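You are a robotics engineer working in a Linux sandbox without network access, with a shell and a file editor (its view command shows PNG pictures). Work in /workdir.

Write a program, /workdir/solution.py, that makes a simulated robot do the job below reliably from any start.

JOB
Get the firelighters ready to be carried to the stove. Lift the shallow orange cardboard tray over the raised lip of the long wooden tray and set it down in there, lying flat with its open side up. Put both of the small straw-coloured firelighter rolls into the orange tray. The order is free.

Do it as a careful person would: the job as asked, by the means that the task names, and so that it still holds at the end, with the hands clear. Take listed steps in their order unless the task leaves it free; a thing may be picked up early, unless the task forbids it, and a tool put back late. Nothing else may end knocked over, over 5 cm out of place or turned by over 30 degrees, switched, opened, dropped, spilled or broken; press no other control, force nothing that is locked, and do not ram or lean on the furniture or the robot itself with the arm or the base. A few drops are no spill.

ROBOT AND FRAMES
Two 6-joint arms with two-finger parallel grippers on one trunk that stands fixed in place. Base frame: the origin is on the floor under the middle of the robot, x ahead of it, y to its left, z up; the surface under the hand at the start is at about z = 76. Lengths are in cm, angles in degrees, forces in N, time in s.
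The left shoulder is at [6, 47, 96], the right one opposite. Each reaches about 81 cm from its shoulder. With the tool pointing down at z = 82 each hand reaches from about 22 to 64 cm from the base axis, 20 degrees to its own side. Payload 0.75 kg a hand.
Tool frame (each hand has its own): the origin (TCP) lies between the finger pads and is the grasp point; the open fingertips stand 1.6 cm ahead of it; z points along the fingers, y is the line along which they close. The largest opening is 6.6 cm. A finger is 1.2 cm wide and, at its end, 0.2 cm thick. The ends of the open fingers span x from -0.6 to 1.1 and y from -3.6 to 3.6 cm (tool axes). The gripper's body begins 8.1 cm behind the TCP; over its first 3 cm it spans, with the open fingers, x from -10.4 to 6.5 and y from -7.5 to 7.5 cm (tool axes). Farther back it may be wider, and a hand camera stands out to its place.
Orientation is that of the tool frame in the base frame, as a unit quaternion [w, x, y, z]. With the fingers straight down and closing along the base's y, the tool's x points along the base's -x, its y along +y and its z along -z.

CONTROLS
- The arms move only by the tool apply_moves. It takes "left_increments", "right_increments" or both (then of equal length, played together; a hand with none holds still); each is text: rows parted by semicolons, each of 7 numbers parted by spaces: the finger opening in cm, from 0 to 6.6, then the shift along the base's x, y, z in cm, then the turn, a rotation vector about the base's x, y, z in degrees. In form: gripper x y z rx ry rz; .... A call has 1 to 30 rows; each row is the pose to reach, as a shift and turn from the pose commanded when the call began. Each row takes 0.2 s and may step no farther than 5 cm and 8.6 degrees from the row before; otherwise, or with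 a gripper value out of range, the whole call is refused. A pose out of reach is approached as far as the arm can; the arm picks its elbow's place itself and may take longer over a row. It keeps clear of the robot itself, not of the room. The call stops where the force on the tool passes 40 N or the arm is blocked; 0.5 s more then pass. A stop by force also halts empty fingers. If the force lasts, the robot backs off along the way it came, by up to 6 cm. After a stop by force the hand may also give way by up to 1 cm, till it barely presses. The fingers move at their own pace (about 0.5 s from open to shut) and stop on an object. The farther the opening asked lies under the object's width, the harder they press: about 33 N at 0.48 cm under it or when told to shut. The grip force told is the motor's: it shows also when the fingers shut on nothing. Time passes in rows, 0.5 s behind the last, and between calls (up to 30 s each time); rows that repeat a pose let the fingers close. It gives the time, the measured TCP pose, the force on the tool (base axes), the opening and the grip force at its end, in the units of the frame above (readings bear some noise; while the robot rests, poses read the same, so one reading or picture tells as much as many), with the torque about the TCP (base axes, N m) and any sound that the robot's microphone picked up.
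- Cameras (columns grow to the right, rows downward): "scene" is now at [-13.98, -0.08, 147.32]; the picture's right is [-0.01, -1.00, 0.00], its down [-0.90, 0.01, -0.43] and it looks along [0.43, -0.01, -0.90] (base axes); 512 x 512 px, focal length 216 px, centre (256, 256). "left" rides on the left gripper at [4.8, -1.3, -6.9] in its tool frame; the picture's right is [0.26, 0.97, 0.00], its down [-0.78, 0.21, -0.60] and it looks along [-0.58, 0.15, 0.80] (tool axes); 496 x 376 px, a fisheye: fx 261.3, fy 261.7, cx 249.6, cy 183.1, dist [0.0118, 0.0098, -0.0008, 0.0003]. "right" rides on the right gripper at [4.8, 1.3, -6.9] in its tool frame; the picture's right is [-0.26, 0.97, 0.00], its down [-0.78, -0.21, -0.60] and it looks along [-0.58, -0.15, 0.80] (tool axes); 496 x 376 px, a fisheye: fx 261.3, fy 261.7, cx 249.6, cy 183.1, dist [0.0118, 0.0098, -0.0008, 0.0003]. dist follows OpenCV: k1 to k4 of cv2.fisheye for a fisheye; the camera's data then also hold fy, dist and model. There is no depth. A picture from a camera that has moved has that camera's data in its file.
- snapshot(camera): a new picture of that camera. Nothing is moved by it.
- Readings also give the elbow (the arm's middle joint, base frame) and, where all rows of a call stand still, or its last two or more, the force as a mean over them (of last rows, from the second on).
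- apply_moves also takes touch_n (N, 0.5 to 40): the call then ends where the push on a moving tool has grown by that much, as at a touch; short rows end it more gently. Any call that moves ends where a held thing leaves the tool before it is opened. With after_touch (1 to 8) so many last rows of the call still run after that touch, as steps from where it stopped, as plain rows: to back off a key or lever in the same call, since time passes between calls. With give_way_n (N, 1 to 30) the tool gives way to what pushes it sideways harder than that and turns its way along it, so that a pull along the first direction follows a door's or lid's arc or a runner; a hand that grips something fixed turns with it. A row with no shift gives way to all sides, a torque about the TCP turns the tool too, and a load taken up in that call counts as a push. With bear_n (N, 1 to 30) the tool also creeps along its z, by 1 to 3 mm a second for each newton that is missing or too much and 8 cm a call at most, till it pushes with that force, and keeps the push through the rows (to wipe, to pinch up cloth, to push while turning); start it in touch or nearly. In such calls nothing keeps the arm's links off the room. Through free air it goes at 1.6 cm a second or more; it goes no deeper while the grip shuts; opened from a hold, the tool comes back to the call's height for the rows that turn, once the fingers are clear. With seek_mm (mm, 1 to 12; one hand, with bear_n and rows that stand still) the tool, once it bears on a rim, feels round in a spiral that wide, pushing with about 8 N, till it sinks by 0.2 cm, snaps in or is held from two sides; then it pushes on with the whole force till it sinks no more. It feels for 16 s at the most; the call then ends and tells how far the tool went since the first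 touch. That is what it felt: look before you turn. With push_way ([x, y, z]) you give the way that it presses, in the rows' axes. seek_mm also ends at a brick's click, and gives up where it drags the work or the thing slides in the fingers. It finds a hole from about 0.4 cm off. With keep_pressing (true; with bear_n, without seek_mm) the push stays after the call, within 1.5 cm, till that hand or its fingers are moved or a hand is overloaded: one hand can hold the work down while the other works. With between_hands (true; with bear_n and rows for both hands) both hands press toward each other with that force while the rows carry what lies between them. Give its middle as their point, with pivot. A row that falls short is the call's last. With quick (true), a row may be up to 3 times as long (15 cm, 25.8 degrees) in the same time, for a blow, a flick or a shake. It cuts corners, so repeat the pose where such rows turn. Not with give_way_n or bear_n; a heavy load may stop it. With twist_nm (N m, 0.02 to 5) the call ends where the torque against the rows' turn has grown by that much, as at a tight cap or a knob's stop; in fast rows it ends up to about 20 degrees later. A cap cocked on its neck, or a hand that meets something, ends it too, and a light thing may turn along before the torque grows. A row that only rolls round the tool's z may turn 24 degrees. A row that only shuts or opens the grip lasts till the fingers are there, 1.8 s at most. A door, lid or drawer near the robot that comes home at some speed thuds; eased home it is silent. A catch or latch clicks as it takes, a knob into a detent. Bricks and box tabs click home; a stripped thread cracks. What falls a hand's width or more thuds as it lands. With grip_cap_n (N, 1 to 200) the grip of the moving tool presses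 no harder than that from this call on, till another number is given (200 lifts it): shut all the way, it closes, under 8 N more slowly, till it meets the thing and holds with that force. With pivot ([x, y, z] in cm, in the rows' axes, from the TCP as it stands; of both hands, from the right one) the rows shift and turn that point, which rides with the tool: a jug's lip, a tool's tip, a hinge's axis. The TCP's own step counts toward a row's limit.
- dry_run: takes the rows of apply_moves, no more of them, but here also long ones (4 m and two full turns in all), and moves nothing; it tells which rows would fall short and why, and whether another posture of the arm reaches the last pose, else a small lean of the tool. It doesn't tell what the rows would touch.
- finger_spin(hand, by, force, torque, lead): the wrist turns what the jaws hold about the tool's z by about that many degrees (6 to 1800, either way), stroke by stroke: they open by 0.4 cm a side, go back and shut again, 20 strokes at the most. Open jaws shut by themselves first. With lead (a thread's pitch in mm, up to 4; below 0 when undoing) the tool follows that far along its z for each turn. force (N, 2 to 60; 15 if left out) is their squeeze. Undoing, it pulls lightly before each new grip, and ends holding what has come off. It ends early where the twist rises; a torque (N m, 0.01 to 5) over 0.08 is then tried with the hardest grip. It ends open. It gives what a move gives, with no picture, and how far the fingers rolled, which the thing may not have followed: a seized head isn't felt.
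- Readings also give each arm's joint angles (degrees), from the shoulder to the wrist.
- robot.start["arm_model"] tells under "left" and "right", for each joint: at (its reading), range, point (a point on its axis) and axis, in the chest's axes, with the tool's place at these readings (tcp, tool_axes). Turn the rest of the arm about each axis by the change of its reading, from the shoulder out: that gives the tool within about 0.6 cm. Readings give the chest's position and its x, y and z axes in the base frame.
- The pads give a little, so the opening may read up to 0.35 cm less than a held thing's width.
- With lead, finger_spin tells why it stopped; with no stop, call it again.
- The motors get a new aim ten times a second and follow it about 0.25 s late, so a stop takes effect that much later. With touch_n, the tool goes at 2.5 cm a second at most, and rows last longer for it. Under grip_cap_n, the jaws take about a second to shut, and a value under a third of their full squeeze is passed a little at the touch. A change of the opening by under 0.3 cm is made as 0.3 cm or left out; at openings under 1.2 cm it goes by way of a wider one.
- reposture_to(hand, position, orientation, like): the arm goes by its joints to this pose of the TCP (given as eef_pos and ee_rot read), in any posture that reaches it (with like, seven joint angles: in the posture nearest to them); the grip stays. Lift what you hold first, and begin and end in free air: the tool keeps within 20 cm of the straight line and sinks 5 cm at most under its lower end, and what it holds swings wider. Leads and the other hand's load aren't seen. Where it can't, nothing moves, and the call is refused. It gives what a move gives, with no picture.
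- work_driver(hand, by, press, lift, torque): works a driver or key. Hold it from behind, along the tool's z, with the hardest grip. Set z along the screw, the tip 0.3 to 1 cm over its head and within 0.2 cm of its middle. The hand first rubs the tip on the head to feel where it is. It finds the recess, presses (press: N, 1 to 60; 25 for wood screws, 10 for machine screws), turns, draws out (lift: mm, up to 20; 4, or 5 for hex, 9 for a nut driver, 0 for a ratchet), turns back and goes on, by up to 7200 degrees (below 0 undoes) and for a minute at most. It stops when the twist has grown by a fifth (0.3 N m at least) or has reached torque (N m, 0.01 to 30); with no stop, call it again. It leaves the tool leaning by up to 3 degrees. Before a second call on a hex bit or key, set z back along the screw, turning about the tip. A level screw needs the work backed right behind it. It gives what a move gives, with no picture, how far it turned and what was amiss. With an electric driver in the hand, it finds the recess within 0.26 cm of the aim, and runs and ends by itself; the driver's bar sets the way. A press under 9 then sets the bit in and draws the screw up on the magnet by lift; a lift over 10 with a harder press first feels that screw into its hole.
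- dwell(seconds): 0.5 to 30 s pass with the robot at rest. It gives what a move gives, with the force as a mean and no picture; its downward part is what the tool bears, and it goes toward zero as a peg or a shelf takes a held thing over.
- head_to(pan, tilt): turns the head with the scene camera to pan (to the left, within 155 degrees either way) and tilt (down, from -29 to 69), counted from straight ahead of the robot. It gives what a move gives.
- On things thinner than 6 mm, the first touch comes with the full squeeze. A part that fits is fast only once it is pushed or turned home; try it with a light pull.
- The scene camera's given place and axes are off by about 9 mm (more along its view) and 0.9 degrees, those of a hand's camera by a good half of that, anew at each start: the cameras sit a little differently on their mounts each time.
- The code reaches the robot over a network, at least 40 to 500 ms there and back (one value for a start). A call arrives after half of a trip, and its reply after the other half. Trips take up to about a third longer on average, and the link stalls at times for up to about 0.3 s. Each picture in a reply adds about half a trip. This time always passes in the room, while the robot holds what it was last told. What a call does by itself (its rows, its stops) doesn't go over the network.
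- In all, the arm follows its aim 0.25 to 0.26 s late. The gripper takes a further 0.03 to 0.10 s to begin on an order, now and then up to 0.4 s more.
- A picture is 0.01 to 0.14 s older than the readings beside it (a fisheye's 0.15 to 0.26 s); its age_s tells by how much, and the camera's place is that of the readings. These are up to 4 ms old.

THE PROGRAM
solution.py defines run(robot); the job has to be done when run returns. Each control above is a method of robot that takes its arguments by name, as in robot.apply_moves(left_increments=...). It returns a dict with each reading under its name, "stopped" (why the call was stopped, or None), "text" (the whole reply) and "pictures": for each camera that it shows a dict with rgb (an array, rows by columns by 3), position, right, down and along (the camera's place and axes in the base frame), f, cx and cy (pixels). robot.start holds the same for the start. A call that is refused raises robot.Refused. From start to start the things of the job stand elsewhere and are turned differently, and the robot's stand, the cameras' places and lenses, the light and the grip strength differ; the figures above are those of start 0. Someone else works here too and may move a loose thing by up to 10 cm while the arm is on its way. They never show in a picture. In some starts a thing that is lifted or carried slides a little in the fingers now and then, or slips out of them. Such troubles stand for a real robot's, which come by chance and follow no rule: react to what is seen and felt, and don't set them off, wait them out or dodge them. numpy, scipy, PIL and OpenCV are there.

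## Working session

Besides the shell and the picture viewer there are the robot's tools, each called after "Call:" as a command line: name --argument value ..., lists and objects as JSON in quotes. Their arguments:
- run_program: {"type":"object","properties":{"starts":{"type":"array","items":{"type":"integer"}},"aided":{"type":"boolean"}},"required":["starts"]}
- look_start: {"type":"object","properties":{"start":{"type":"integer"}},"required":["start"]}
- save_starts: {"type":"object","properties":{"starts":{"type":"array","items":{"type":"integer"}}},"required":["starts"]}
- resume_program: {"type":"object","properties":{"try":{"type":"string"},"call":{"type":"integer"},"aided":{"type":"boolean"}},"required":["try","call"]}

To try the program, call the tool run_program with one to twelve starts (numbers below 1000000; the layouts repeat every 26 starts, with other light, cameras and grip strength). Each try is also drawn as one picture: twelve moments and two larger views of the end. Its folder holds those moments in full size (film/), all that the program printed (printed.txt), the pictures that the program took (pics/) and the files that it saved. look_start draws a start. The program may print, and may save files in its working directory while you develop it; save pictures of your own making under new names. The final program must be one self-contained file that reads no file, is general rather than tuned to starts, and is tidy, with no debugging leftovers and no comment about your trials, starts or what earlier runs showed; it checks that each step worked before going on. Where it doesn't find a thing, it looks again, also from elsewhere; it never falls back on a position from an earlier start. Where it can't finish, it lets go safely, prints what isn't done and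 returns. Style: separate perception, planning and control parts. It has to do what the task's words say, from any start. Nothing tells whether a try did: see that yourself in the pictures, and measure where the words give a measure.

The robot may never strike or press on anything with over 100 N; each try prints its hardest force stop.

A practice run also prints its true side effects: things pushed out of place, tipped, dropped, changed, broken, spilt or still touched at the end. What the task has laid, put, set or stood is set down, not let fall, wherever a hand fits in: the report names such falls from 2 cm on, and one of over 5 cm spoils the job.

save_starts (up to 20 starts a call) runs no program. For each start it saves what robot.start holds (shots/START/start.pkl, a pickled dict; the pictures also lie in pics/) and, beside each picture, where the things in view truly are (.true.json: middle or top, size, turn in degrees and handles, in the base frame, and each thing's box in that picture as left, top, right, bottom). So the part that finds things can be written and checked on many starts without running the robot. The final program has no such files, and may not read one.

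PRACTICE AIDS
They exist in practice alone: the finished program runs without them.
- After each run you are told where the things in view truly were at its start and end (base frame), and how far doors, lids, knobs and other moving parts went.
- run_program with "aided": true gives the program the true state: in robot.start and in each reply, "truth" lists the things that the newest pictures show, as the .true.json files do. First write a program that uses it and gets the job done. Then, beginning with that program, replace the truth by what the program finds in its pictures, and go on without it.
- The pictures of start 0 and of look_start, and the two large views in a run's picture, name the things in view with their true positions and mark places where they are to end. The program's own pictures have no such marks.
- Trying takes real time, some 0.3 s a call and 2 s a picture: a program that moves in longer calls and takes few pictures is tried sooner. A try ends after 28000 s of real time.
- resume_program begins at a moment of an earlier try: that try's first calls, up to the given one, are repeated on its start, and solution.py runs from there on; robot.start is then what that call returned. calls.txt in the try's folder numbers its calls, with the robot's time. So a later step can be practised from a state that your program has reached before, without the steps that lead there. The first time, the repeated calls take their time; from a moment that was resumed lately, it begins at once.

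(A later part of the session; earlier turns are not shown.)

```bash
cd /workdir && cat src/1_geometry.py src/2a_view.py
```

```text
"""Set the orange cardboard tray into the wooden tray and lay both firelighter rolls into it.

The program repeats look - plan - act until it sees the job done:
  perception  finds the things with the head camera and measures them closely with a hand camera,
  planning    picks the hand, the grasp and the place, by way of the table if no hand reaches both,
  control     moves the arms and checks every step by sight and feel.

"Carton" is the orange cardboard tray, "tray" the wooden one. Lengths are in cm, angles in
degrees, poses are 4 x 4 matrices in the base frame.
"""
from contextlib import suppress
from dataclasses import dataclass, replace
from itertools import product

import cv2
import numpy as np
from scipy import ndimage
from scipy.optimize import least_squares
from scipy.spatial.transform import Rotation

# ======================================================================================
# Geometry and the things of the job
# ======================================================================================

HANDS = ("left", "right")
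TABLE_Z = 76.0
UP = np.array([0.0, 0.0, 1.0])


def pose(position=(0, 0, 0), turn=(0, 0, 0)):
    """One pose or many, from positions and rotation vectors."""
    position, turn = np.broadcast_arrays(np.asarray(position, float), np.asarray(turn, float))
    out = np.zeros(position.shape[:-1] + (4, 4))
    axes = Rotation.from_rotvec(np.radians(turn).reshape(-1, 3)).as_matrix()
    out[..., :3, :3] = axes.reshape(position.shape[:-1] + (3, 3))
    out[..., :3, 3] = position
    out[..., 3, 3] = 1.0
    return out


def level_poses(x, y, z, yaw):
    x, y, z, yaw = np.broadcast_arrays(x, y, z, yaw)
    return pose(np.stack([x, y, z], -1), yaw[..., None] * UP)


def transform(frames, points):
    """Points (n, 3) carried by one pose or by each of many."""
    return points @ np.swapaxes(frames[..., :3, :3], -1, -2) + frames[..., None, :3, 3]


def shifted(frames, by):
    out = np.array(frames)
    out[..., :3, 3] += by
    return out


def difference(a, b):
    """The shift and the turn, in base axes, that lead from pose a to pose b."""
    turn = Rotation.from_matrix(b[:3, :3] @ a[:3, :3].T).as_rotvec(degrees=True)
    return np.concatenate([b[:3, 3] - a[:3, 3], turn])


def displaced(frame, step):
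    """The pose after a step of the kind that difference() gives."""
    out = shifted(frame, step[:3])
    out[:3, :3] = pose(turn=step[3:])[:3, :3] @ frame[:3, :3]
    return out


def wrapped(angle):
    return (angle + 180.0) % 360.0 - 180.0


def norm(vectors):
    return np.linalg.norm(vectors, axis=-1)


def rectangle(half_x, half_y, z, spacing=1.0):
    """Points along the outline of a level rectangle."""
    corners = np.array([[1, 1], [-1, 1], [-1, -1], [1, -1], [1, 1]]) * [half_x, half_y]
    sides = [np.linspace(a, b, int(np.ceil(norm(b - a) / spacing)), endpoint=False)
             for a, b in zip(corners, corners[1:])]
    flat = np.concatenate(sides)
    return np.column_stack([flat, np.full(len(flat), z)])


@dataclass(frozen=True)
class Shape:
    """A box; with a wall thickness it is open at the top."""
    name: str
    size: tuple
    wall: float = 0.0
    floor: float = 0.0

    @property
    def half(self):
        return np.array(self.size) / 2

    @property
    def corners(self):
        return np.array(list(product((-1, 1), repeat=3))) * self.half

    @property
    def floor_z(self):
        return self.floor - self.half[2]


def underside(shape):
    return rectangle(*shape.half[:2], -shape.half[2])


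CARTON = Shape("orange tray", (14.0, 9.0, 2.0), wall=0.3, floor=0.35)
TRAY = Shape("wooden tray", (30.0, 15.0, 5.0), wall=0.8, floor=0.8)
ROLL = Shape("firelighter roll", (6.0, 2.4, 2.5))
RIM_Z = TABLE_Z + TRAY.size[2]


@dataclass(eq=False)
class Thing:
    shape: Shape
    pose: np.ndarray
    measured: bool = False    # seen from close by, and not touched since

    @property
    def centre(self):
        return self.pose[:3, 3]

    @property
    def tilt(self):
        return np.degrees(np.arccos(np.clip(self.pose[2, 2], -1, 1)))

    @property
    def yaw(self):
        return np.degrees(np.arctan2(self.pose[1, 0], self.pose[0, 0]))

    @property
    def corners(self):
        return transform(self.pose, self.shape.corners)

    def facing_like(self, other):
        """The same box, described with its long axis the way round that the other has it."""
        flipped = self.pose[:3, 0] @ other.pose[:3, 0] < 0
        return replace(self, pose=self.pose @ pose(turn=180 * flipped * UP))

    def levelled(self, pivot):
        """The pose that the thing takes when it swings level about a point."""
        lean = np.cross(self.pose[:3, 2], UP)
        return pose(pivot, lean * self.tilt / max(norm(lean), 1e-9)) @ shifted(self.pose, -pivot)

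    def local(self, points):
        return (points - self.centre) @ self.pose[:3, :3]

    def distance(self, points):
        """How far points are from the thing or, if it is open, from its walls. Room under it does not count."""
        local, half = self.local(points), self.shape.half
        over_x, over_y = np.abs(local[..., 0]) - half[0], np.abs(local[..., 1]) - half[1]
        aside = np.hypot(np.maximum(over_x, 0), np.maximum(over_y, 0))
        if self.shape.wall:
            aside = np.maximum(aside, -np.maximum(over_x, over_y) - self.shape.wall)
        return np.hypot(aside, np.maximum(local[..., 2] - half[2], 0))

    def surrounds(self, points, slack=0.0):
        """Whether points lie within the walls, seen from above."""
        return np.all(np.abs(self.local(points)[..., :2]) <= self.shape.half[:2] - self.shape.wall + slack, axis=-1)


def lying(shape, x, y, yaw, *containers):
    """A thing that lies flat at this spot, on the table or on the floor of the containers that are there."""
    floor = sum(container.shape.floor for container in containers
                if container.surrounds(np.array([x, y, container.centre[2]])))
    return Thing(shape, level_poses(x, y, TABLE_Z + floor + shape.half[2], yaw))


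LEVEL = 12.0    # a measured tilt under this counts as lying flat

DECK = Thing(Shape("the robot's deck", (60.0, 140.0, 20.0)), pose((-10.9, 0.0, 73.3)))

POINTING_DOWN = pose(turn=(0, 180, 0))
FINGERTIP = np.array([0.25, 0.0, 1.6])    # between the fingertips, tool frame
SHUT, WIDE_OPEN = 0.08, 6.6


def finger_section(opening, side, back):
    """Points round one of the wedge-shaped fingers, so far back from its tip; tool frame."""
    share = min(back / 6.0, 1.0)
    across = np.linspace(-0.5 - 2.0 * share, 0.8 + 1.6 * share, 2 + int(2.5 * share))
    inner, outer = opening / 2, opening / 2 + min(0.25 + 0.42 * back, 2.6)
    return np.array([(x, side * y, FINGERTIP[2] - back) for x in across for y in (inner, outer)])


def gripper_points(opening):
    """Points on the fingers, the rail, the camera and the rear bracket, tool frame."""
    fingers = [finger_section(opening, side, back)[slice(None) if back < 3 else slice(1, None, 2)]
               for side in (-1, 1) for back in np.arange(0.0, 9.7, 0.8)]
    rail = rectangle(3.5, 7.5, -8.1, 1.5)
    camera = rectangle(1.3, 2.4, -5.9, 1.5) + (5.2, 0, 0)
    bracket = rectangle(3.4, 2.5, -8.1, 1.8) + (-7.0, 0, 0)
    return np.concatenate([*fingers, rail, camera, bracket])


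# ======================================================================================
# Perception: pictures
# ======================================================================================

def smoothed(image, sigma):
    return cv2.GaussianBlur(image, (0, 0), sigma)


def grown(mask, radius):
    disc = cv2.getStructuringElement(cv2.MORPH_ELLIPSE, (2 * radius + 1, 2 * radius + 1))
    return cv2.dilate(mask.astype(np.uint8), disc) > 0


def ramp(values, low, high):
    return np.clip((values - low) / (high - low), 0, 1)


def hump(values, rise_from, rise_to, fall_from, fall_to):
    return ramp(values, rise_from, rise_to) * ramp(values, fall_to, fall_from)


ORANGE = 0.6    # redness above which a pixel belongs to the carton rather than to wood


class View:
    """A picture, its camera and the colour maps that tell the things apart."""

    def __init__(self, picture, mount_error=(0, 0, 0)):
        left, _, right = np.linalg.svd(np.array([picture["right"], picture["down"], picture["along"]], float))
        self.axes = left @ right
        self.eye = picture["position"] + np.asarray(mount_error) @ self.axes
        self.focal = np.array([picture["f"], picture.get("fy", picture["f"])])
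        self.centre = np.array([picture["cx"], picture["cy"]])
        self.fisheye = picture["dist"] if picture.get("model") == "fisheye" else None
        self.rgb = picture["rgb"].astype(np.float32)

        red, green, blue = np.moveaxis(smoothed(self.rgb, 0.5 if self.fisheye is None else 1.0), -1, 0)
        self.brightness = np.log(red + green + blue + 30)
        self.shading = np.log(green + blue + 30)
        self.warmth = (red - blue) / (red + 30)
        washed_out = ramp(red, 245, 255) * ramp(green, 140, 180)
        self.redness = (red - green) / (np.abs(red - blue) + 8) + 0.05 * washed_out
        self.yellowness = (1.55 * green - 0.6 * red - blue) * (0.5 / (green + 30) + 0.5 / 255)
        self.hidden = (self.warmth < 0.17) & (red < 150)    # the robot's dark grey, and deep shade

    def lens_gain(self, angle):
        return np.polyval([*self.fisheye[::-1], 1.0], angle ** 2)

    def project(self, points):
        seen = (points - self.eye) @ self.axes.T
        if self.fisheye is None:
            scale = 1 / np.maximum(seen[..., 2], 1e-3)
        else:
            aside = norm(seen[..., :2]) + 1e-9
            angle = np.arctan2(aside, seen[..., 2])
            scale = angle * self.lens_gain(angle) / aside
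        return self.centre + self.focal * seen[..., :2] * scale[..., None]

    def rays(self, pixels):
        flat = (pixels - self.centre) / self.focal
        radius = norm(flat) + 1e-9
        angle = np.arctan(radius)
        if self.fisheye is not None:
            for _ in range(6):
                angle = radius / self.lens_gain(angle)
        return np.concatenate([flat * (np.sin(angle) / radius)[..., None], np.cos(angle)[..., None]], -1) @ self.axes

    def at(self, image, pixels, outside=0.0):
        """The values of a map at these pixels."""
        where = np.moveaxis(pixels, -1, 0)[::-1]
        return ndimage.map_coordinates(image.astype(np.float32), where, order=1, cval=outside)

    def shows(self, pixels):
        return self.at(self.hidden, pixels, outside=1.0) < 0.3

    def silhouette(self, points):
        """The mask of a convex body, given by points on it."""
        mask = np.zeros(self.hidden.shape, np.uint8)
        cv2.fillConvexPoly(mask, cv2.convexHull(np.round(self.project(points)).astype(np.int32)), 1)
        return mask > 0


def hand_view(picture, mount_error, tool, opening):
    """A hand camera's picture with the fingers marked as hiding it."""
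    view = View(picture, mount_error)
    for side, back in product((-1, 1), range(8)):
        piece = np.concatenate([finger_section(opening, side, back), finger_section(opening, side, back + 1)])
        view.hidden |= view.silhouette(transform(tool, piece))
    return view


def measure_mount_error(pictures, tool):
    """How far a hand camera sits off its given place (camera axes), from where it sees the open fingertips.

    The pictures show the fingers over different ground; the last was taken at this tool pose.
    """
    views = [View(picture) for picture in pictures]
    view = views[-1]
    dark = np.all([(each.warmth < 0.42) & (each.rgb[..., 0] < 125) for each in views], axis=0)
    dark = ndimage.binary_opening(dark, np.ones((3, 3)))
    tips = transform(tool, np.array([[0.7, -3.4, FINGERTIP[2]], [0.7, 3.4, FINGERTIP[2]]]))
    expected, seen = view.project(tips), []
    for pixel in expected:
        corner = np.maximum(np.round(pixel).astype(int) - 60, 0)
        blobs, count = ndimage.label(dark[corner[1]:corner[1] + 120, corner[0]:corner[0] + 120])
        if not count:
            return None
        finger = np.argwhere(blobs == np.bincount(blobs.ravel())[1:].argmax() + 1)[:, ::-1] + corner
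        seen.append(finger[np.argmax(finger @ [0.45 * np.sign(expected[:, 0].mean() - pixel[0]), -1])])
    fit = least_squares(lambda error: (view.project(tips - error @ view.axes) - seen).ravel(), np.zeros(3))
    return fit.x if np.abs(fit.fun).max() < 3.5 and norm(fit.x) < 3.0 else None


@dataclass
class Area:
    """A level grid, for looking at pictures from above."""
    middle: np.ndarray
    half: tuple
    cell: float

    @property
    def points(self):
        x, y = (np.arange(-half, half + self.cell / 2, self.cell) for half in self.half)
        return self.middle + np.stack(np.meshgrid(x, y, 0.0, indexing="ij"), -1)[:, :, 0]

    def patch(self, yaw, along, across):
        """A kernel that averages over a turned rectangle, given by its extents."""
        reach = int(np.hypot(np.abs(along).max(), np.abs(across).max()) / self.cell) + 1
        x, y = np.mgrid[-reach:reach + 1, -reach:reach + 1] * self.cell
        cos, sin = np.cos(np.radians(yaw)), np.sin(np.radians(yaw))
        kernel = np.ones(x.shape, np.float32)
        for values, (low, high) in ((cos * x + sin * y, along), (cos * y - sin * x, across)):
            kernel *= np.clip(np.minimum(values - low, high - values) / self.cell + 0.5, 0, 1)
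        return kernel / kernel.sum()


def averaged(image, kernel):
    return cv2.filter2D(image.astype(np.float32), -1, kernel, borderType=cv2.BORDER_CONSTANT)


class Overhead:
    """A picture redrawn from above at one height."""

    def __init__(self, view, area):
        self.view, self.area, self.points = view, area, area.points
        self.pixels = view.project(self.points)
        self.seen = view.shows(self.pixels)
        self.yellowness = self.map(view.yellowness)
        self.shading = self.map(view.shading)
        self.roughness = np.abs(self.shading - smoothed(self.shading, 1.0 / area.cell))

    def map(self, image):
        return self.view.at(image, self.pixels)

    def covered_by(self, thing, margin):
        rays = self.points - self.view.eye
        return beyond_outline(thing, self.view.eye, rays / norm(rays)[..., None]) < margin

    def lifted_to(self, z):
        """Where the lines of sight to the grid pass another height."""
        eye = self.view.eye
        return eye + (self.points - eye) * (z - eye[2]) / (self.area.middle[2] - eye[2])

    def creases(self):
        """How much the shading changes in all directions at once; grain and straight edges give little."""
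        slope = np.stack(np.gradient(self.shading, self.area.cell))
        x, y = slope / (np.hypot(*slope) + 0.4) * ndimage.binary_erosion(self.seen, iterations=3)
        xx, xy, yy = (smoothed(moment, 0.7 / self.area.cell) for moment in (x * x, x * y, y * y))
        return np.sqrt(np.maximum((xx + yy) / 2 - np.hypot((xx - yy) / 2, xy), 0))

    def busy(self):
        """Where there is anything but plain wood."""
        return (smoothed(self.roughness, 0.4 / self.area.cell) > 0.055) | ~self.seen

    def dark(self):
        """Where it is much darker than the lit table top, or a little darker and greyer, as behind clear plastic."""
        red, warmth = np.log(self.map(self.view.rgb[..., 0]) + 30), self.map(self.view.warmth)
        grey = (red < np.percentile(red, 70) - 0.17) & (warmth < np.median(warmth) - 0.03)
        return (self.shading < np.percentile(self.shading, 70) - 0.42) | grey | ~self.seen

    def off_table(self):
        """The floor and the robot's deck in front of the table's edge."""
        lower = ndimage.binary_closing(self.dark() | self.covered_by(DECK, 0.0), np.ones((7, 1)), border_value=1)
        depth = ndimage.median_filter(np.logical_and.accumulate(lower, axis=0).sum(0), int(40 / self.area.cell))
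        return np.arange(len(lower))[:, None] < depth


WORK_MIDDLE, WORK_HALF = np.array([43.0, 3.0, TABLE_Z]), (27.0, 39.0)    # what the hands can reach of the table
```

```bash
cd /workdir && cat src/2b_tray.py src/2c_carton.py src/2d_rolls.py
```

```text
# ======================================================================================
# Perception: the wooden tray
# ======================================================================================

def tray_edges(spacing):
    """Points on the top and bottom edges of the walls' faces: place, edge direction, face normal, way into the face."""
    edges = []
    for quarter, inner, top in product(range(4), (False, True), (False, True)):
        half_length, half_depth = (TRAY.half[:2] if quarter % 2 == 0 else TRAY.half[1::-1]) - inner * TRAY.wall
        z = TRAY.half[2] if top else TRAY.floor_z if inner else -TRAY.half[2]
        turn = pose(turn=90 * quarter * UP)[:3, :3]
        for along in np.linspace(-1, 1, int(2 * half_length / spacing)) * (half_length - 0.8):
            edges.append(np.array([[along, half_depth, z], [1, 0, 0], [0, -1 if inner else 1, 0],
                                   [0, 0, -1 if top else 1]]) @ turn.T)
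    return np.moveaxis(np.array(edges), 1, 0)


def tray_contrast(view, poses, spacing, blur):
    """How much darker the walls' faces are than the rim, floor and table beside them, if the tray stood so."""
    places, *directions = tray_edges(spacing)
    places = transform(poses, places)
    along, normal, inward = (transform(poses, direction) - poses[:, None, :3, 3] for direction in directions)
    facing = np.sum((view.eye - places) * normal, -1) / norm(view.eye - places)
    pixels = view.project(places)
    along, inward = (view.project(places + direction) - pixels for direction in (along, inward))
    across = along[..., ::-1] * [1, -1] / norm(along)[..., None]
    across *= np.sign(np.sum(across * inward, -1))[..., None] * (0.3 + blur)
    wood = ~grown(view.hidden | (view.redness > ORANGE), 1)
    brightness = smoothed(view.brightness, blur)
    step = view.at(brightness, pixels - across) - view.at(brightness, pixels + across)
    weights = ramp(facing, 0.0, 0.2)
    seen = view.at(wood, pixels - across) * view.at(wood, pixels + across)
    return np.sum(weights * seen * np.tanh(step / 0.25), -1) / np.sum(weights, -1)


def best_tray_poses(view, around, reach, steps, spacing, blur, count=1):
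    shifts = [np.arange(-half, half + step / 2, step) for half, step in zip(reach, steps)]
    spots = around + np.stack(np.meshgrid(*shifts, indexing="ij"), -1)
    x, y, yaw = spots.reshape(-1, 3).T
    poses = level_poses(x, y, TABLE_Z + TRAY.half[2], yaw)
    scores = np.concatenate([tray_contrast(view, part, spacing, blur) for part in np.array_split(poses, 1 + len(x) // 8000)])
    scores = scores.reshape(spots.shape[:-1])
    peaks = scores == ndimage.maximum_filter(scores, 5)
    best = np.argsort(-scores[peaks])[:count]
    return list(zip(scores[peaks][best], spots[peaks][best]))


def find_tray(view, near=None):
    """The wooden tray in a picture of the head camera, anywhere or up to a hand's width from where it was."""
    if near is None:
        guesses = best_tray_poses(view, (*WORK_MIDDLE[:2], 0), (*WORK_HALF, 90), (1.5, 1.5, 7.5), 5.0, 2.0, count=6)
    else:
        guesses = best_tray_poses(view, (*near.centre[:2], near.yaw), (12, 12, 30), (1.2, 1.2, 6), 4.0, 1.6, count=4)
    fits = []
    for _, spot in guesses:
        [(_, spot)] = best_tray_poses(view, spot, (1.6, 1.6, 6), (0.4, 0.4, 2), 2.0, 0.8)
        fits += best_tray_poses(view, spot, (0.45, 0.45, 1.5), (0.15, 0.15, 0.5), 1.0, 0.6)
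    score, (x, y, yaw) = max(fits, key=lambda fit: fit[0])
    DBG.update(tray=sorted([(round(s,2),p.round(1)) for s,p in fits],key=lambda f:-f[0]))
    return Thing(TRAY, level_poses(x, y, TABLE_Z + TRAY.half[2], yaw)) if score > 0.33 else None


# ======================================================================================
# Perception: the carton
# ======================================================================================

BOX_EDGES = np.array([(corner, corner | bit) for corner in range(8) for bit in (1, 2, 4) if not corner & bit])


def beyond_outline(thing, eye, rays):
    """By how far rays pass outside of a box's outline; negative within it."""
    corners = thing.corners - eye
    normals = np.cross(corners[BOX_EDGES[:, 0]], corners[BOX_EDGES[:, 1]])
    normals *= (-np.sign(normals @ corners.mean(0)) / norm(normals))[:, None]
    bounding = normals[np.max(normals @ corners.T, axis=1) < 1e-6]
    return np.max(rays @ bounding.T, axis=-1, initial=-1.0) * norm(corners.mean(0))


def zero_crossings(field):
    """Where a map changes its sign between neighbouring pixels, as (column, row)."""
    points = []
    for step in np.eye(2, dtype=int):
        here, there = field[:field.shape[0] - step[0], :field.shape[1] - step[1]], field[step[0]:, step[1]:]
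        crossed = (here > 0) != (there > 0)
        points.append(np.argwhere(crossed) + (here / np.where(crossed, here - there, 1))[crossed][:, None] * step)
    return np.concatenate(points)[:, ::-1]


def behind_rim(tray, eye, rays):
    """Whether rays graze or hit the wooden tray's rim on their way down."""
    reach = (tray.centre[2] + TRAY.half[2] - eye[2]) / np.minimum(rays[:, 2], -1e-3)
    at_rim = eye + reach[:, None] * rays
    eye_side = np.sign(tray.local(eye)[:2]) * tray.local(at_rim)[:, :2] > TRAY.half[:2] - TRAY.wall - 0.9
    return np.any(eye_side & (np.abs(tray.local(eye)[:2]) > TRAY.half[:2] - 2.0), axis=-1)


def ray_hull(rays):
    """The corner rays of a bundle's convex hull, and the outward normals of its sides."""
    middle = rays.mean(0)
    flat = rays @ np.linalg.svd(middle[None])[2][1:].T / np.maximum(rays @ middle, 0.05)[:, None]
    corners = rays[cv2.convexHull(flat.astype(np.float32), returnPoints=False)[:, 0]]
    normals = np.cross(corners, np.roll(corners, 1, axis=0))
    return corners, normals * (-np.sign(normals @ middle) / (norm(normals) + 1e-12))[:, None]


class OrangeEdge:
    """The outer edge of the orange patch near an expected carton, as far as nothing hides it."""

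    def __init__(self, view, carton, margin, tray=None, level=ORANGE, held_roll=None):
        self.eye, self.rays = view.eye, np.empty((0, 3))
        self.pixel = norm(carton.centre - view.eye) / view.focal[0]
        close = view.fisheye is not None
        field = (smoothed(view.redness, 1.5) if close else view.redness) - level
        solid = ndimage.binary_opening((field > 0) & ~view.hidden, np.ones((5, 5) if close else (2, 2)))
        covered = np.zeros_like(solid)
        if held_roll is not None:
            ring = np.array([(0, np.cos(angle), np.sin(angle)) for angle in np.linspace(0, 2 * np.pi, 12)]) * 1.75
            covered = view.silhouette(transform(held_roll.pose, np.concatenate([ring + (x, 0, 0) for x in (-3.8, 0, 3.8)])))
        blobs, count = ndimage.label(solid | covered)
        pixels = np.argwhere(solid)[::11 if close else 1]
        members, outside = blobs[tuple(pixels.T)], beyond_outline(carton, view.eye, view.rays(pixels[:, ::-1]))
        size, near, within = (np.bincount(members, outside < limit, count + 1) for limit in (np.inf, margin, 1.0))
        belongs = (near > 0.5 * size) & ((near > 0.1 * near.max()) | (within > 0.02 * near.max()))
        patch = belongs[blobs] & solid
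        if patch.sum() < 30:
            return

        pixels = zero_crossings(field)
        pixels = pixels[view.at(grown(patch, 2) & ~grown(view.hidden, 6 if close else 2) & ~covered, pixels) > 0.9]
        rays = view.rays(pixels)
        self.hull, normals = ray_hull(view.rays(np.argwhere(patch & ~ndimage.binary_erosion(patch))[:, ::-1]))
        rays = rays[np.abs(np.max(rays @ normals.T, axis=1)) * view.focal[0] < (5.0 if close else 1.6)]
        if tray is not None:
            rays = rays[~behind_rim(tray, view.eye, rays)]
        self.rays = rays[::1 + len(rays) // 400]

    def fit(self, guess, leeway, frame=None, start=(0, 0, 0, 0, 0, 0)):
        """The carton's pose whose outline lies on the edge, and its misfit.

        leeway is how far the guess may be off, as a shift and a turn in the given frame. A last
        unknown takes up that blur moves the whole edge in or out by about a pixel.
        """
        frame = guess.pose if frame is None else frame
        leeway = np.append(leeway, 0.5 * self.pixel)
        within_frame = np.linalg.inv(frame) @ guess.pose
        rays = np.concatenate([self.rays, self.hull])
        on_edge = np.arange(len(rays)) < len(self.rays)
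        weights = np.sqrt(np.where(on_edge, 40 / len(self.rays), 15 / len(self.hull)))

        def carton(step):
            return Thing(CARTON, frame @ pose(step[:3], step[3:6]) @ within_frame)

        def misfits(step, scale):
            off = (beyond_outline(carton(step), self.eye, rays) + step[6]) / scale
            off = np.where(on_edge, off, np.maximum(off, 0))
            return np.concatenate([weights * np.sign(off) * np.sqrt(np.log1p(off ** 2)), step / leeway])

        step = np.append(start, 0.0)
        for scale in (2.0, 0.7, max(0.2, self.pixel)):
            result = least_squares(misfits, step, args=(scale,), x_scale=leeway, ftol=1e-4, max_nfev=30)
            step = result.x
        return carton(step), result.cost

    def agreement(self, carton):
        """The share of the edge that lies on this carton's outline."""
        return np.mean(np.abs(beyond_outline(carton, self.eye, self.rays)) < 0.35)


def find_carton(view, tray):
    """The carton in a picture of the head camera, taken as lying flat, and how badly that fits."""
    area = Area(WORK_MIDDLE + 1.5 * UP, WORK_HALF, 0.5)
    pixels = view.project(area.points)
    orange = view.at((view.redness > ORANGE) & ~view.hidden, pixels) > 0.5
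    blobs, count = ndimage.label(~grown(~grown(ndimage.binary_opening(orange), 5), 5))
    found = []
    for blob in (blobs == label for label in range(1, count + 1)):
        if not 25 < blob.sum() * area.cell ** 2 < 230:
            continue
        (x, y), sides, angle = cv2.minAreaRect(area.points[blob][:, :2].astype(np.float32))
        for yaw in (angle, angle + 90):
            guess = lying(CARTON, x, y, yaw, tray)
            edge = OrangeEdge(view, guess, 2.0, tray if tray.surrounds(guess.centre) else None)
            if len(edge.rays) > 25:
                found.append(edge.fit(guess, np.array([4, 4, 0.15, 0.3, 0.3, 20])))
    DBG.update(carton=sorted([(round(c,1),t.centre.round()) for t,c in found],key=lambda f:f[0]))
    return min(found, key=lambda fit: fit[1], default=(None, np.inf))


def carton_in_sight(view, guess, tray):
    """The carton near this guess in a hand camera's picture, lying flat or leaning; None if it is not there."""
    edge = OrangeEdge(view, guess, 5.0, tray if tray.surrounds(guess.centre) else None)
    if len(edge.rays) < 60:
        return None
    carton, misfit = edge.fit(guess, np.array([3, 3, 0.6, 4, 4, 12]))
    DBG['sight']=[round(misfit,1),round(edge.agreement(carton),2),round(carton.tilt)]
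    if misfit > 4.0 or carton.tilt > LEVEL:
        starts = [(0, 0, 2, *lean, 0) for lean in ((25, 0), (-25, 0), (0, 20), (0, -20))] + [(0, 0, 5, 0, 0, 0)]
        fits = [edge.fit(guess, np.array([4, 4, 3, 25, 25, 25]), start=start) for start in starts]
        fits = [fit for fit in fits if stands_firm(fit[0], tray)]
        carton, misfit = min([(carton, misfit - 3.0), *fits], key=lambda fit: fit[1])
        DBG['sight']+=[round(misfit,1),round(edge.agreement(carton),2),round(carton.tilt)]
    return carton if edge.agreement(carton) > 0.7 else None


def carton_under_roll(view, guess, tray, roll):
    """The carton near this guess, lying flat, as far as a held roll lets it be seen; None if it is not there."""
    edge = OrangeEdge(view, guess, 5.0, tray if tray.surrounds(guess.centre) else None, held_roll=roll)
    if len(edge.rays) < 40:
        return None
    leeway = 1.0 if guess.measured else 3.0
    carton, misfit = edge.fit(guess, np.array([leeway, leeway, 0.6, 4, 4, 12]))
    DBG['sight']=[round(misfit,1),round(edge.agreement(carton),2),round(carton.tilt)]
    return carton if edge.agreement(carton) > 0.7 and carton.tilt < LEVEL else None


def stands_firm(carton, tray):
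    """Whether the table or the tray could bear the carton in this pose."""
    lowest = carton.corners[:, 2].min() - TABLE_Z
    on_rim = tray.distance(transform(carton.pose, underside(CARTON))).min() < 2.5
    return -1.2 < lowest < 2.0 or (0 < lowest < TRAY.size[2] + 1.2 and on_rim)


def held_carton(view, guess, tool):
    """The carton as it hangs in the fingers by one wall; None if it does not."""
    edge = OrangeEdge(view, guess, 3.0)
    if len(edge.rays) < 60:
        return None
    pinch = tool @ pose(FINGERTIP - 0.6 * UP)
    carton, misfit = edge.fit(guess, np.array([2, 0.15, 0.6, 8, 12, 4]), pinch)
    if misfit > 6.0:
        starts = [(0, 0, 0, 0, swing, 0) for swing in (-50, -25, 25, 50)] + [(0, 0, 0, droop, 0, 0) for droop in (-25, 25)]
        fits = [edge.fit(guess, np.array([2, 0.2, 0.8, 20, 35, 6]), pinch, start) for start in starts]
        carton, misfit = min([(carton, misfit - 2.0), *fits], key=lambda fit: fit[1])
    DBG['held']=[round(misfit,1),round(edge.agreement(carton),2),round(carton.tilt)]
    return carton if misfit < 20 and edge.agreement(carton) > 0.7 else None


def carried_carton(view, guess):
    """The carton in the fingers, in a picture of the head camera; None if too little of it shows."""
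    fits = []
    for level, handicap in ((ORANGE + 0.05, 0.0), (ORANGE, 4.0)):    # its shadow may pass the lower level too
        edge = OrangeEdge(view, guess, 3.5, level=level)
        if len(edge.rays) >= 30:
            carton, misfit = edge.fit(guess, np.array([2, 2, 0.2, 2, 2, 6]))
            fits.append((carton, misfit + handicap))
    carton, misfit = min(fits, key=lambda fit: fit[1], default=(None, np.inf))
    DBG['carried']=[round(f[1],1) for f in fits]
    return carton if misfit < 26 else None


# ======================================================================================
# Perception: the rolls
# ======================================================================================

ROLL_ENDS = np.array([(-2.6, 0, 0), (2.6, 0, 0)])
ROLL_CORE = ((-2.6, 2.6), (-0.75, 0.75))
ROLL_SIDES = [((-2.6, 2.6), (1.7, 2.7)), ((-2.6, 2.6), (-2.7, -1.7)),
              ((3.6, 4.6), (-1.0, 1.0)), ((-4.6, -3.6), (-1.0, 1.0))]


def roll_spots(top, cue, yaws, least):
    """Roll-sized spots where a map is higher than round them, as (contrast, roll)."""
    if not top.seen.any():
        return []
    cue = np.where(top.seen, cue, np.median(cue[top.seen]))
    contrasts = []
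    for yaw in yaws:
        sides = np.sort([averaged(cue, top.area.patch(yaw, *side)) for side in ROLL_SIDES], axis=0)
        contrasts.append(averaged(cue, top.area.patch(yaw, *ROLL_CORE)) - sides[2:].mean(0))
    contrast, turn = np.max(contrasts, axis=0), np.argmax(contrasts, axis=0)
    peaks = (contrast == ndimage.maximum_filter(contrast, int(3.2 / top.area.cell) | 1)) & (contrast > least)
    return [(contrast[i, j], Thing(ROLL, level_poses(*top.points[i, j], yaws[turn[i, j]]))) for i, j in np.argwhere(peaks)]


def footprint(top, roll, half_length, half_width):
    return np.all(np.abs(roll.local(top.points)[..., :2]) < (half_length, half_width), axis=-1)


def likely_rolls(view, tray, carton):
    """What looks like a roll from afar, as (likeness, roll): yellowish, lumpy and on its own."""
    top = Overhead(view, Area(WORK_MIDDLE + 1.4 * UP, WORK_HALF, 0.4))
    explained = top.covered_by(tray, 1.0) | top.covered_by(carton, 1.0) | grown(top.off_table(), 3)
    busy = top.busy() & ~explained
    rim = tray.distance(top.lifted_to(RIM_Z)) < 0.5
    redness, creases = top.map(view.redness), top.creases()
    found = []
    for contrast, roll in roll_spots(top, top.yellowness, np.arange(0, 180, 15), 0.025):
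        core, body = footprint(top, roll, 2.6, 0.9), footprint(top, roll, 3.0, 1.3)
        ring = footprint(top, roll, 6.0, 4.4) & ~footprint(top, roll, 4.2, 2.6)
        colour = (hump(np.percentile(top.yellowness[core], 80), 0.07, 0.12, 0.21, 0.3) * ramp(redness[core].mean(), 0.52, 0.36)
                  * (0.5 + 0.5 * ramp(np.percentile(redness[core], 10), -0.08, 0.04)))
        lumpy = ramp(np.percentile(creases[core], 15), 0.02, 0.09)
        alone = ((1 - 0.8 * ramp(busy[ring].mean(), 0.08, 0.35)) * (1 - 0.8 * ramp(rim[core].mean(), 0.25, 0.6))
                 * ramp(top.seen[body].mean(), 0.6, 0.95))
        likeness = ramp(contrast, 0.0, 0.08) * colour * lumpy * alone
        found.append((likeness, lying(ROLL, *roll.centre[:2], roll.yaw, tray)))
    return found


def best_first(spots):
    return [roll for _, roll in sorted(spots, key=lambda spot: -spot[0])]


def apart(rolls):
    """Of rolls that overlap, the first."""
    kept = []
    for roll in rolls:
        axis = transform(roll.pose, np.linspace((-2, 0, 0), (2, 0, 0), 5)) * (1, 1, 0)
        if all(other.distance(axis).min() > 0.3 for other in kept):
            kept.append(roll)
    return kept


def roll_on(top, body):
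    """The roll that covers a patch, and the patch's length and width."""
    points = top.points[body]
    spread, axes = np.linalg.eigh(np.cov(points[:, :2].T))
    roll = Thing(ROLL, level_poses(*points.mean(0), np.degrees(np.arctan2(*axes[::-1, 1]))))
    return roll, np.sqrt(12 * np.abs(spread[::-1]))


def halves(top, blob):
    """The two roll-shaped parts into which a straight cut divides a patch; none if there is no such cut."""
    cuts = [(0.5, ())]
    for angle, share in product(np.radians(np.arange(0, 180, 10)), (42, 50, 58)):
        across = top.points @ (np.cos(angle), np.sin(angle), 0)
        side = across < np.percentile(across[blob], share)
        parts = (blob & side, blob & ~side)
        cuts.append((np.mean([norm((roll_on(top, part)[1] - (6.8, 2.2)) / (3, 1)) for part in parts]), parts))
    DBG.setdefault('cut',[]).append(round(float(min(c[0] for c in cuts[1:])),2))
    return min(cuts, key=lambda cut: cut[0])[1]


def straw_patches(top, straw):
    """Guesses at the rolls in a map, as (contrast, patch, roll); two that touch each other are cut apart."""
    for contrast, spot in roll_spots(top, straw, np.arange(0, 180, 10), 0.06):
        core = footprint(top, spot, 2.6, 0.75)
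        patch = ndimage.binary_opening((straw > straw[core].mean() - 0.45 * contrast) & top.seen, np.ones((3, 3)))
        yield contrast, patch, spot
        blob = ndimage.binary_propagation(patch & core, mask=patch)
        if contrast > 0.16 and 23 < blob.sum() * top.area.cell ** 2 < 42:
            for half in halves(top, blob):
                yield contrast, half | patch & ~blob, roll_on(top, half)[0]


def rolls_in_sight(view, middle):
    """The rolls that a hand camera sees round this point, taken to lie at its height; the clearest first."""
    top = Overhead(view, Area(middle + 0.3 * UP, (11, 11), 0.2))
    yellowness = ndimage.grey_closing(top.yellowness, footprint=grown(np.pad([[True]], 3), 3))    # fills highlights
    redness, creases = top.map(view.redness), top.creases()
    found = []
    for contrast, patch, roll in straw_patches(top, yellowness + 0.5 * creases):
        for _ in range(3):
            body = patch & footprint(top, roll, 4.4, 1.9)
            roll, (length, width) = roll_on(top, body) if body.sum() > 50 else (roll, (0, 0))
        if not length:
            continue
        core = footprint(top, roll, 2.6, 0.7)
        ring = footprint(top, roll, 5.5, 3.4) & ~footprint(top, roll, 4.4, 1.9)
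        colour = ramp(np.median(yellowness[body]), 0.06, 0.11) * hump(np.median(redness[body]), -0.05, 0.05, 0.40, 0.48)
        size = hump(length, 4.5, 5.8, 8.5, 9.8) * hump(width, 1.3, 1.8, 2.5, 3.2)
        lumpy = ramp(np.percentile(creases[core], 15), 0.12, 0.22)
        alone = ramp(contrast, 0.06, 0.12) * ramp(patch[core].mean(), 0.55, 0.9) * ramp(patch[ring].mean(), 0.5, 0.05)
        likeness = colour * size * lumpy * alone
        DBG.setdefault('f',[]).append((roll.centre[:2],np.array([likeness,contrast,length,width,colour,lumpy,alone])))
        if likeness > 0.32:
            found.append((likeness * contrast, Thing(ROLL, shifted(roll.pose, -0.3 * UP), measured=True)))
    return apart(best_first(found))


def leans_on(roll, other):
    """Whether a roll meets another with its end, and so may lie on top of it."""
    crosswise = abs(roll.pose[:3, 0] @ other.pose[:3, 0]) < 0.9
    return crosswise and min(b.distance(transform(a.pose, ROLL_ENDS)).min() for a, b in ((roll, other), (other, roll))) < 0.7


def slid_roll(view, roll, tool):
    """A held roll, shifted along itself to where the hand camera sees its end; as it was if that is not clear."""
    outward = roll.pose[:3, 0] * np.sign(roll.pose[:3, 0] @ tool[:3, 0])
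    slides = np.arange(-3.4, 3.4, 0.1)
    ends = roll.centre + (ROLL.half[0] + slides)[:, None] * outward
    ends += 0.8 * np.sign((ends - view.eye) @ outward)[:, None] * UP    # the outline is the end's top or its bottom
    strip = ends[:, None] + np.array([[-0.4], [0], [0.4]]) * roll.pose[:3, 1]
    redness = view.at(view.redness, view.project(strip)).mean(1)
    rise = np.convolve(np.clip(redness, 0.28, ORANGE), np.repeat([1, -1], 6) / 6, "valid")
    DBG['rise']=rise.max()
    if rise.max() < 0.1:
        return roll
    first = np.argmax((rise > 0.1) & (rise == ndimage.maximum_filter1d(rise, 11)))
    return Thing(ROLL, shifted(roll.pose, slides[first + 6] * outward))
```

```bash
cd /workdir && cat src/2e_ground.py src/2f_scene.py src/4_arm.py
```

```text
# ======================================================================================
# Perception: free table, and other things that stand on it
# ======================================================================================

class Ground:
    """Where the table is bare, and where strange things may rise from it."""
    CELL = 0.5
    HEIGHTS = 26        # layers of 1 cm
    HEADROOM = 3        # a thing's lit top is not part of its dark side

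    def __init__(self, view, things):
        top = Overhead(view, Area(WORK_MIDDLE + (6, 0, 0), np.add(WORK_HALF, (8, 8)), self.CELL))
        self.origin = top.points[0, 0]
        ours = np.any([top.covered_by(thing, 1.6) for thing in things], axis=0)
        off_table = top.off_table()

        warmth = top.map(view.warmth)
        strange = top.busy() | top.dark() | (smoothed(warmth, 3.0) - warmth > 0.06)
        plain = ~ndimage.binary_opening(strange, np.ones((2, 2)))
        self.bare = ndimage.distance_transform_edt((plain | ours) & ~off_table) * self.CELL

        sides = ndimage.binary_opening(top.dark() & ~ours & ~grown(off_table, 3), np.ones((6, 6)))
        sides = ndimage.binary_closing(sides, np.ones((19, 3)))
        standing, layers = sides, []
        for height in range(self.HEIGHTS):
            rays = top.points + max(height - self.HEADROOM, 0) * UP - view.eye
            behind = view.eye + rays * (TABLE_Z - view.eye[2]) / rays[..., 2:]
            standing = standing & (self.look_up(sides.astype(float), behind) > 0.5)
            layers.append(ndimage.maximum_filter1d(standing, 17, axis=0, origin=8, mode="constant"))
        solid = np.stack(layers, -1)
        DBG['heights']=solid.sum(-1); DBG['top']=top
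        self.space = (ndimage.distance_transform_edt(~solid, (self.CELL, self.CELL, 1.0)) if solid.any()
                      else np.full(solid.shape, 99.0))

    def look_up(self, grid, points):
        where = (points - self.origin) / (self.CELL, self.CELL, 1.0)
        return ndimage.map_coordinates(grid, np.moveaxis(where, -1, 0)[:grid.ndim], order=1, mode="nearest")

    def room(self, points):
        """How much bare table there is round these points."""
        return self.look_up(self.bare, points)

    def distance(self, points):
        """How far points are from the tall strange things."""
        return self.look_up(self.space, points)


# ======================================================================================
# Perception: what is where
# ======================================================================================

ROLL_COUNT = 2


class Scene:
    """The things of the job, as the head camera places them, with what the hand cameras have added."""

    def __init__(self):
        self.tray = self.carton = self.ground = None
        self.packed = []            # rolls seen lying in the carton
        self.loose = []             # where the other rolls most likely are
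        self.maybe = []             # spots that look only a little like a roll
        self.doubted = []           # spots where a close look showed no roll
        self.disturbed = False      # something was handled since the last close look at the carton

    @property
    def things(self):
        return [self.tray, self.carton, *self.packed, *self.loose]

    @property
    def carton_at_tray(self):
        outline = transform(self.carton.pose, underside(CARTON))
        return self.tray.surrounds(outline, TRAY.wall + 1.0).any()

    @property
    def carton_seated(self):
        """Whether the carton lies flat on the floor of the wooden tray."""
        low = self.carton.centre[2] < self.tray.centre[2] + 1.0
        return low and self.carton.tilt < LEVEL and self.tray.surrounds(self.carton.corners, 1.3).all()

    @property
    def left_to_do(self):
        missing = ROLL_COUNT - len(self.packed)
        return ([] if self.carton_seated else ["the orange tray does not lie flat in the wooden tray"]) + (
            [f"{missing} of the rolls not in the orange tray"] if missing else [])

    def move_carton(self, carton):
        """Take a new pose for the carton; what is in it goes along."""
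        if self.carton is None:
            self.carton = carton
            return
        carton = carton.facing_like(self.carton)
        for roll in self.packed:
            roll.pose = carton.pose @ np.linalg.inv(self.carton.pose) @ roll.pose
        self.carton.pose, self.carton.measured = carton.pose, carton.measured

    def follow_tray(self, view):
        """Find the tray again; a carton in it goes along. Tells whether it has been moved."""
        tray = find_tray(view, self.tray)
        if tray is None:
            return False
        tray = tray.facing_like(self.tray)
        if self.carton_seated and not self.carton.measured:
            self.move_carton(Thing(CARTON, tray.pose @ np.linalg.inv(self.tray.pose) @ self.carton.pose))
        moved = norm(tray.corners - self.tray.corners).max() > 1.8
        self.tray.pose = tray.pose
        return moved

    def survey(self, view):
        """Take in a picture of the whole table. Tells whether it shows the tray and the carton."""
        self.tray = (self.tray and find_tray(view, self.tray)) or find_tray(view)
        if self.tray is None:
            return False
        if self.carton is None or not self.carton.measured or self.carton.tilt < LEVEL and not self.perched:
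            carton, misfit = find_carton(view, self.tray)
            if misfit > 60:
                return False
            self.move_carton(carton)

        spots = [(likeness - 0.18 * sum(norm(roll.centre - spot) < 2.5 for spot in self.doubted), roll)
                 for likeness, roll in likely_rolls(view, self.tray, self.carton)
                 if not self.carton.surrounds(roll.centre, 1.0)]
        DBG['spots']=sorted([(round(l,3),r.centre[:2].round()) for l,r in spots],key=lambda s:-s[0])[:4]
        known = [roll for roll in self.loose if roll.measured]
        self.set_loose(known + best_first(spot for spot in spots if spot[0] > 0.55))
        self.maybe = apart(best_first(spot for spot in spots if spot[0] > 0.2))[:4]
        self.ground = Ground(view, self.things)
        return True

    @property
    def perched(self):
        return self.carton.centre[2] > self.tray.centre[2] + 1.0

    def set_loose(self, rolls):
        self.loose = apart(rolls)[:ROLL_COUNT - len(self.packed)]

    def sort_rolls(self, view):
        """Take in which rolls a hand camera sees lying properly in the carton, and which have to be taken again."""
        seen = rolls_in_sight(view, self.carton.centre + (CARTON.floor_z + ROLL.half[2]) * UP)
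        seen.sort(key=lambda roll: min((norm(roll.centre - old.centre) for old in self.packed), default=0))
        inside = []
        for roll in seen:
            within_walls = self.carton.surrounds(transform(roll.pose, ROLL_ENDS), 0.2).all()
            if within_walls and not any(leans_on(roll, other) for other in inside):
                inside.append(roll)
        unseen = [roll for roll in self.packed if not view.shows(view.project(transform(roll.pose, ROLL_ENDS))).all()]
        self.packed = apart(inside + unseen)[:ROLL_COUNT]
        astray = [roll for roll in seen if roll not in inside and self.tray.surrounds(roll.centre, 0.5)]
        self.set_loose(astray + self.loose)


class Cameras:
    """Takes pictures and places them in the scene's frame."""

    def __init__(self, link):
        self.link = link
        self.mount_errors = {}
        self.open_fingers = {hand: [link.readings["pictures"][hand]] for hand in HANDS}

    def head_view(self):
        return View(self.link.picture("scene"))

    def hand_view(self, arm):
        picture = self.link.picture(arm.hand)
        picture = dict(picture, position=picture["position"] - self.link.offset)
        if self.mount_errors.get(arm.hand) is None and arm.gap > WIDE_OPEN - 0.2:
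            self.open_fingers[arm.hand].append(picture)
            self.mount_errors[arm.hand] = measure_mount_error(self.open_fingers[arm.hand], arm.pose)
        mount_error = self.mount_errors.get(arm.hand)
        return hand_view(picture, np.zeros(3) if mount_error is None else mount_error, arm.pose, arm.gap)


# ======================================================================================
# Control: the arms
# ======================================================================================

ROWS_PER_CALL = 21
TRAVEL_STEP, CARRY_STEP, FINE_STEP = 3.5, 2.5, 0.6    # longest shift of a row
TURN_STEP = 8.0
RISE_LAG = 2.4          # friction keeps a rising tool about this far below its command
RUN_UP = 3.5
TOUCH_N = 24.0          # friction alone changes the force reading by nearly this much
BEARING_N = 10.0        # an upward force that friction does not explain


class Setback(Exception):
    """A step did not work out; the table has to be looked at anew."""


class Link:
    """The robot's controls, and its newest readings."""

    def __init__(self, robot):
        self.robot, self.readings = robot, robot.start
        self.offset = np.zeros(3)    # from where the head camera places a thing to where the arms find it

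    def call(self, control, **arguments):
        try:
            reply = getattr(self.robot, control)(**arguments)
        except self.robot.Refused as refusal:
            raise Setback(f"{control} was refused: {refusal}") from refusal
        if "left_eef_pos" in reply:
            self.readings = reply
        return reply

    def picture(self, camera):
        return self.call("snapshot", camera=camera)["pictures"][camera]


class Arm:
    """Moves one tool to poses in the scene's frame, allowing for the way it trails its command."""

    def __init__(self, link, hand):
        self.link, self.hand = link, hand
        self.reach = Reach(link.readings["arm_model"][hand], np.array(link.readings["chest position"]))
        self.command = self.reading
        self.opening = WIDE_OPEN
        self.trail = np.zeros(6)    # from the command to the tool, as last seen after coming down

    @property
    def reading(self):
        w, x, y, z = self.link.readings[f"{self.hand}_ee_rot"]
        return pose(self.link.readings[f"{self.hand}_eef_pos"], Rotation.from_quat([x, y, z, w]).as_rotvec(degrees=True))

    @property
    def pose(self):
        return shifted(self.reading, -self.link.offset)

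    @property
    def height(self):
        return self.pose[2, 3]

    @property
    def gap(self):
        return self.link.readings[f"{self.hand}_finger_gap"]

    @property
    def lift_force(self):
        return self.link.readings[f"{self.hand}_contact_force"][2]

    def rows(self, poses):
        steps = (difference(self.command, target) for target in poses)
        text = "; ".join(" ".join(f"{value:.3f}" for value in (self.opening, *step)) for step in steps)
        return {f"{self.hand}_increments": text}

    def leg(self, start, end, step):
        """Poses for the rows from start to end, easing in and out."""
        probe = self.reach.way(start, end, np.linspace(0, 1, 13))
        parts = np.array([difference(a, b) for a, b in zip(probe, probe[1:])])
        count = 12 * max(norm(parts[:, :3]).max() / step, norm(parts[:, 3:]).max() / TURN_STEP)
        speeds = np.concatenate([[0.35, 0.7], np.ones(max(int(np.ceil(count - 2.1)), 0)), [0.7, 0.35]])
        return self.reach.way(start, end, np.cumsum(speeds) / speeds.sum())

    def follow(self, stations, step, **options):
        """Lead the command from station to station. Tells whether it got to the last."""
        stations = self.reach.eased(np.array(stations))
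        way = np.concatenate([self.leg(start, end, step) for start, end in zip([self.command, *stations], stations)])
        for poses in np.array_split(way, int(np.ceil(len(way) / ROWS_PER_CALL))):
            reply = self.link.call("apply_moves", **self.rows(poses), **options)
            stop = reply["stopped"] or ""
            if not stop and "out of reach" not in reply["text"]:
                self.command = poses[-1]
                continue
            rests = [self.reading] if "now the measured" in stop else [self.command, *poses]
            self.command = min(rests, key=lambda rest: norm(difference(rest, self.reading) / [1, 1, 1, 10, 10, 10]))
            if "held thing" in stop and self.gap > SHUT:    # it has only shifted in the fingers
                return self.follow(stations, step, **options)
            if stop and "touch_n" not in options:
                raise Setback(f"the {self.hand} hand was {stop}")
            return False
        return True

    def command_for(self, target):
        return displaced(shifted(target, self.link.offset), -self.trail)

    def go(self, target, step=TRAVEL_STEP):
        self.follow([self.command_for(target)], step)

    def come_down(self, target, step=CARRY_STEP, run_up=RUN_UP, **options):
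        """Arrive from straight above, so that friction leaves the tool off its command as it did the last time."""
        command = self.command_for(target)
        if self.follow([shifted(command, run_up * UP), command] if run_up else [command], step, **options):
            self.trail = difference(self.command, self.reading)

    def settle(self, target):
        """Come down slowly to the target, or till the tool bears on something. Tells the height left."""
        for options in 2 * [{"touch_n": TOUCH_N}] + 3 * [{}]:    # friction may end a move like a touch
            self.come_down(target, FINE_STEP, run_up=0, **options)
            if self.height < target[2, 3] + 0.35 or self.lift_force > BEARING_N:
                break
        return self.height - target[2, 3]

    def rise(self, height, step=CARRY_STEP):
        """Go straight up to at least this height, as far as the arm reaches."""
        for _ in range(3):
            missing = height - self.height
            by = max(height + RISE_LAG - self.command[2, 3], missing)
            if missing < 0.3 or not self.follow([shifted(self.command, by * UP)], step):
                break

    def grip(self, opening, **options):
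        self.opening = opening
        self.link.call("apply_moves", **self.rows([self.command]), **options)
```

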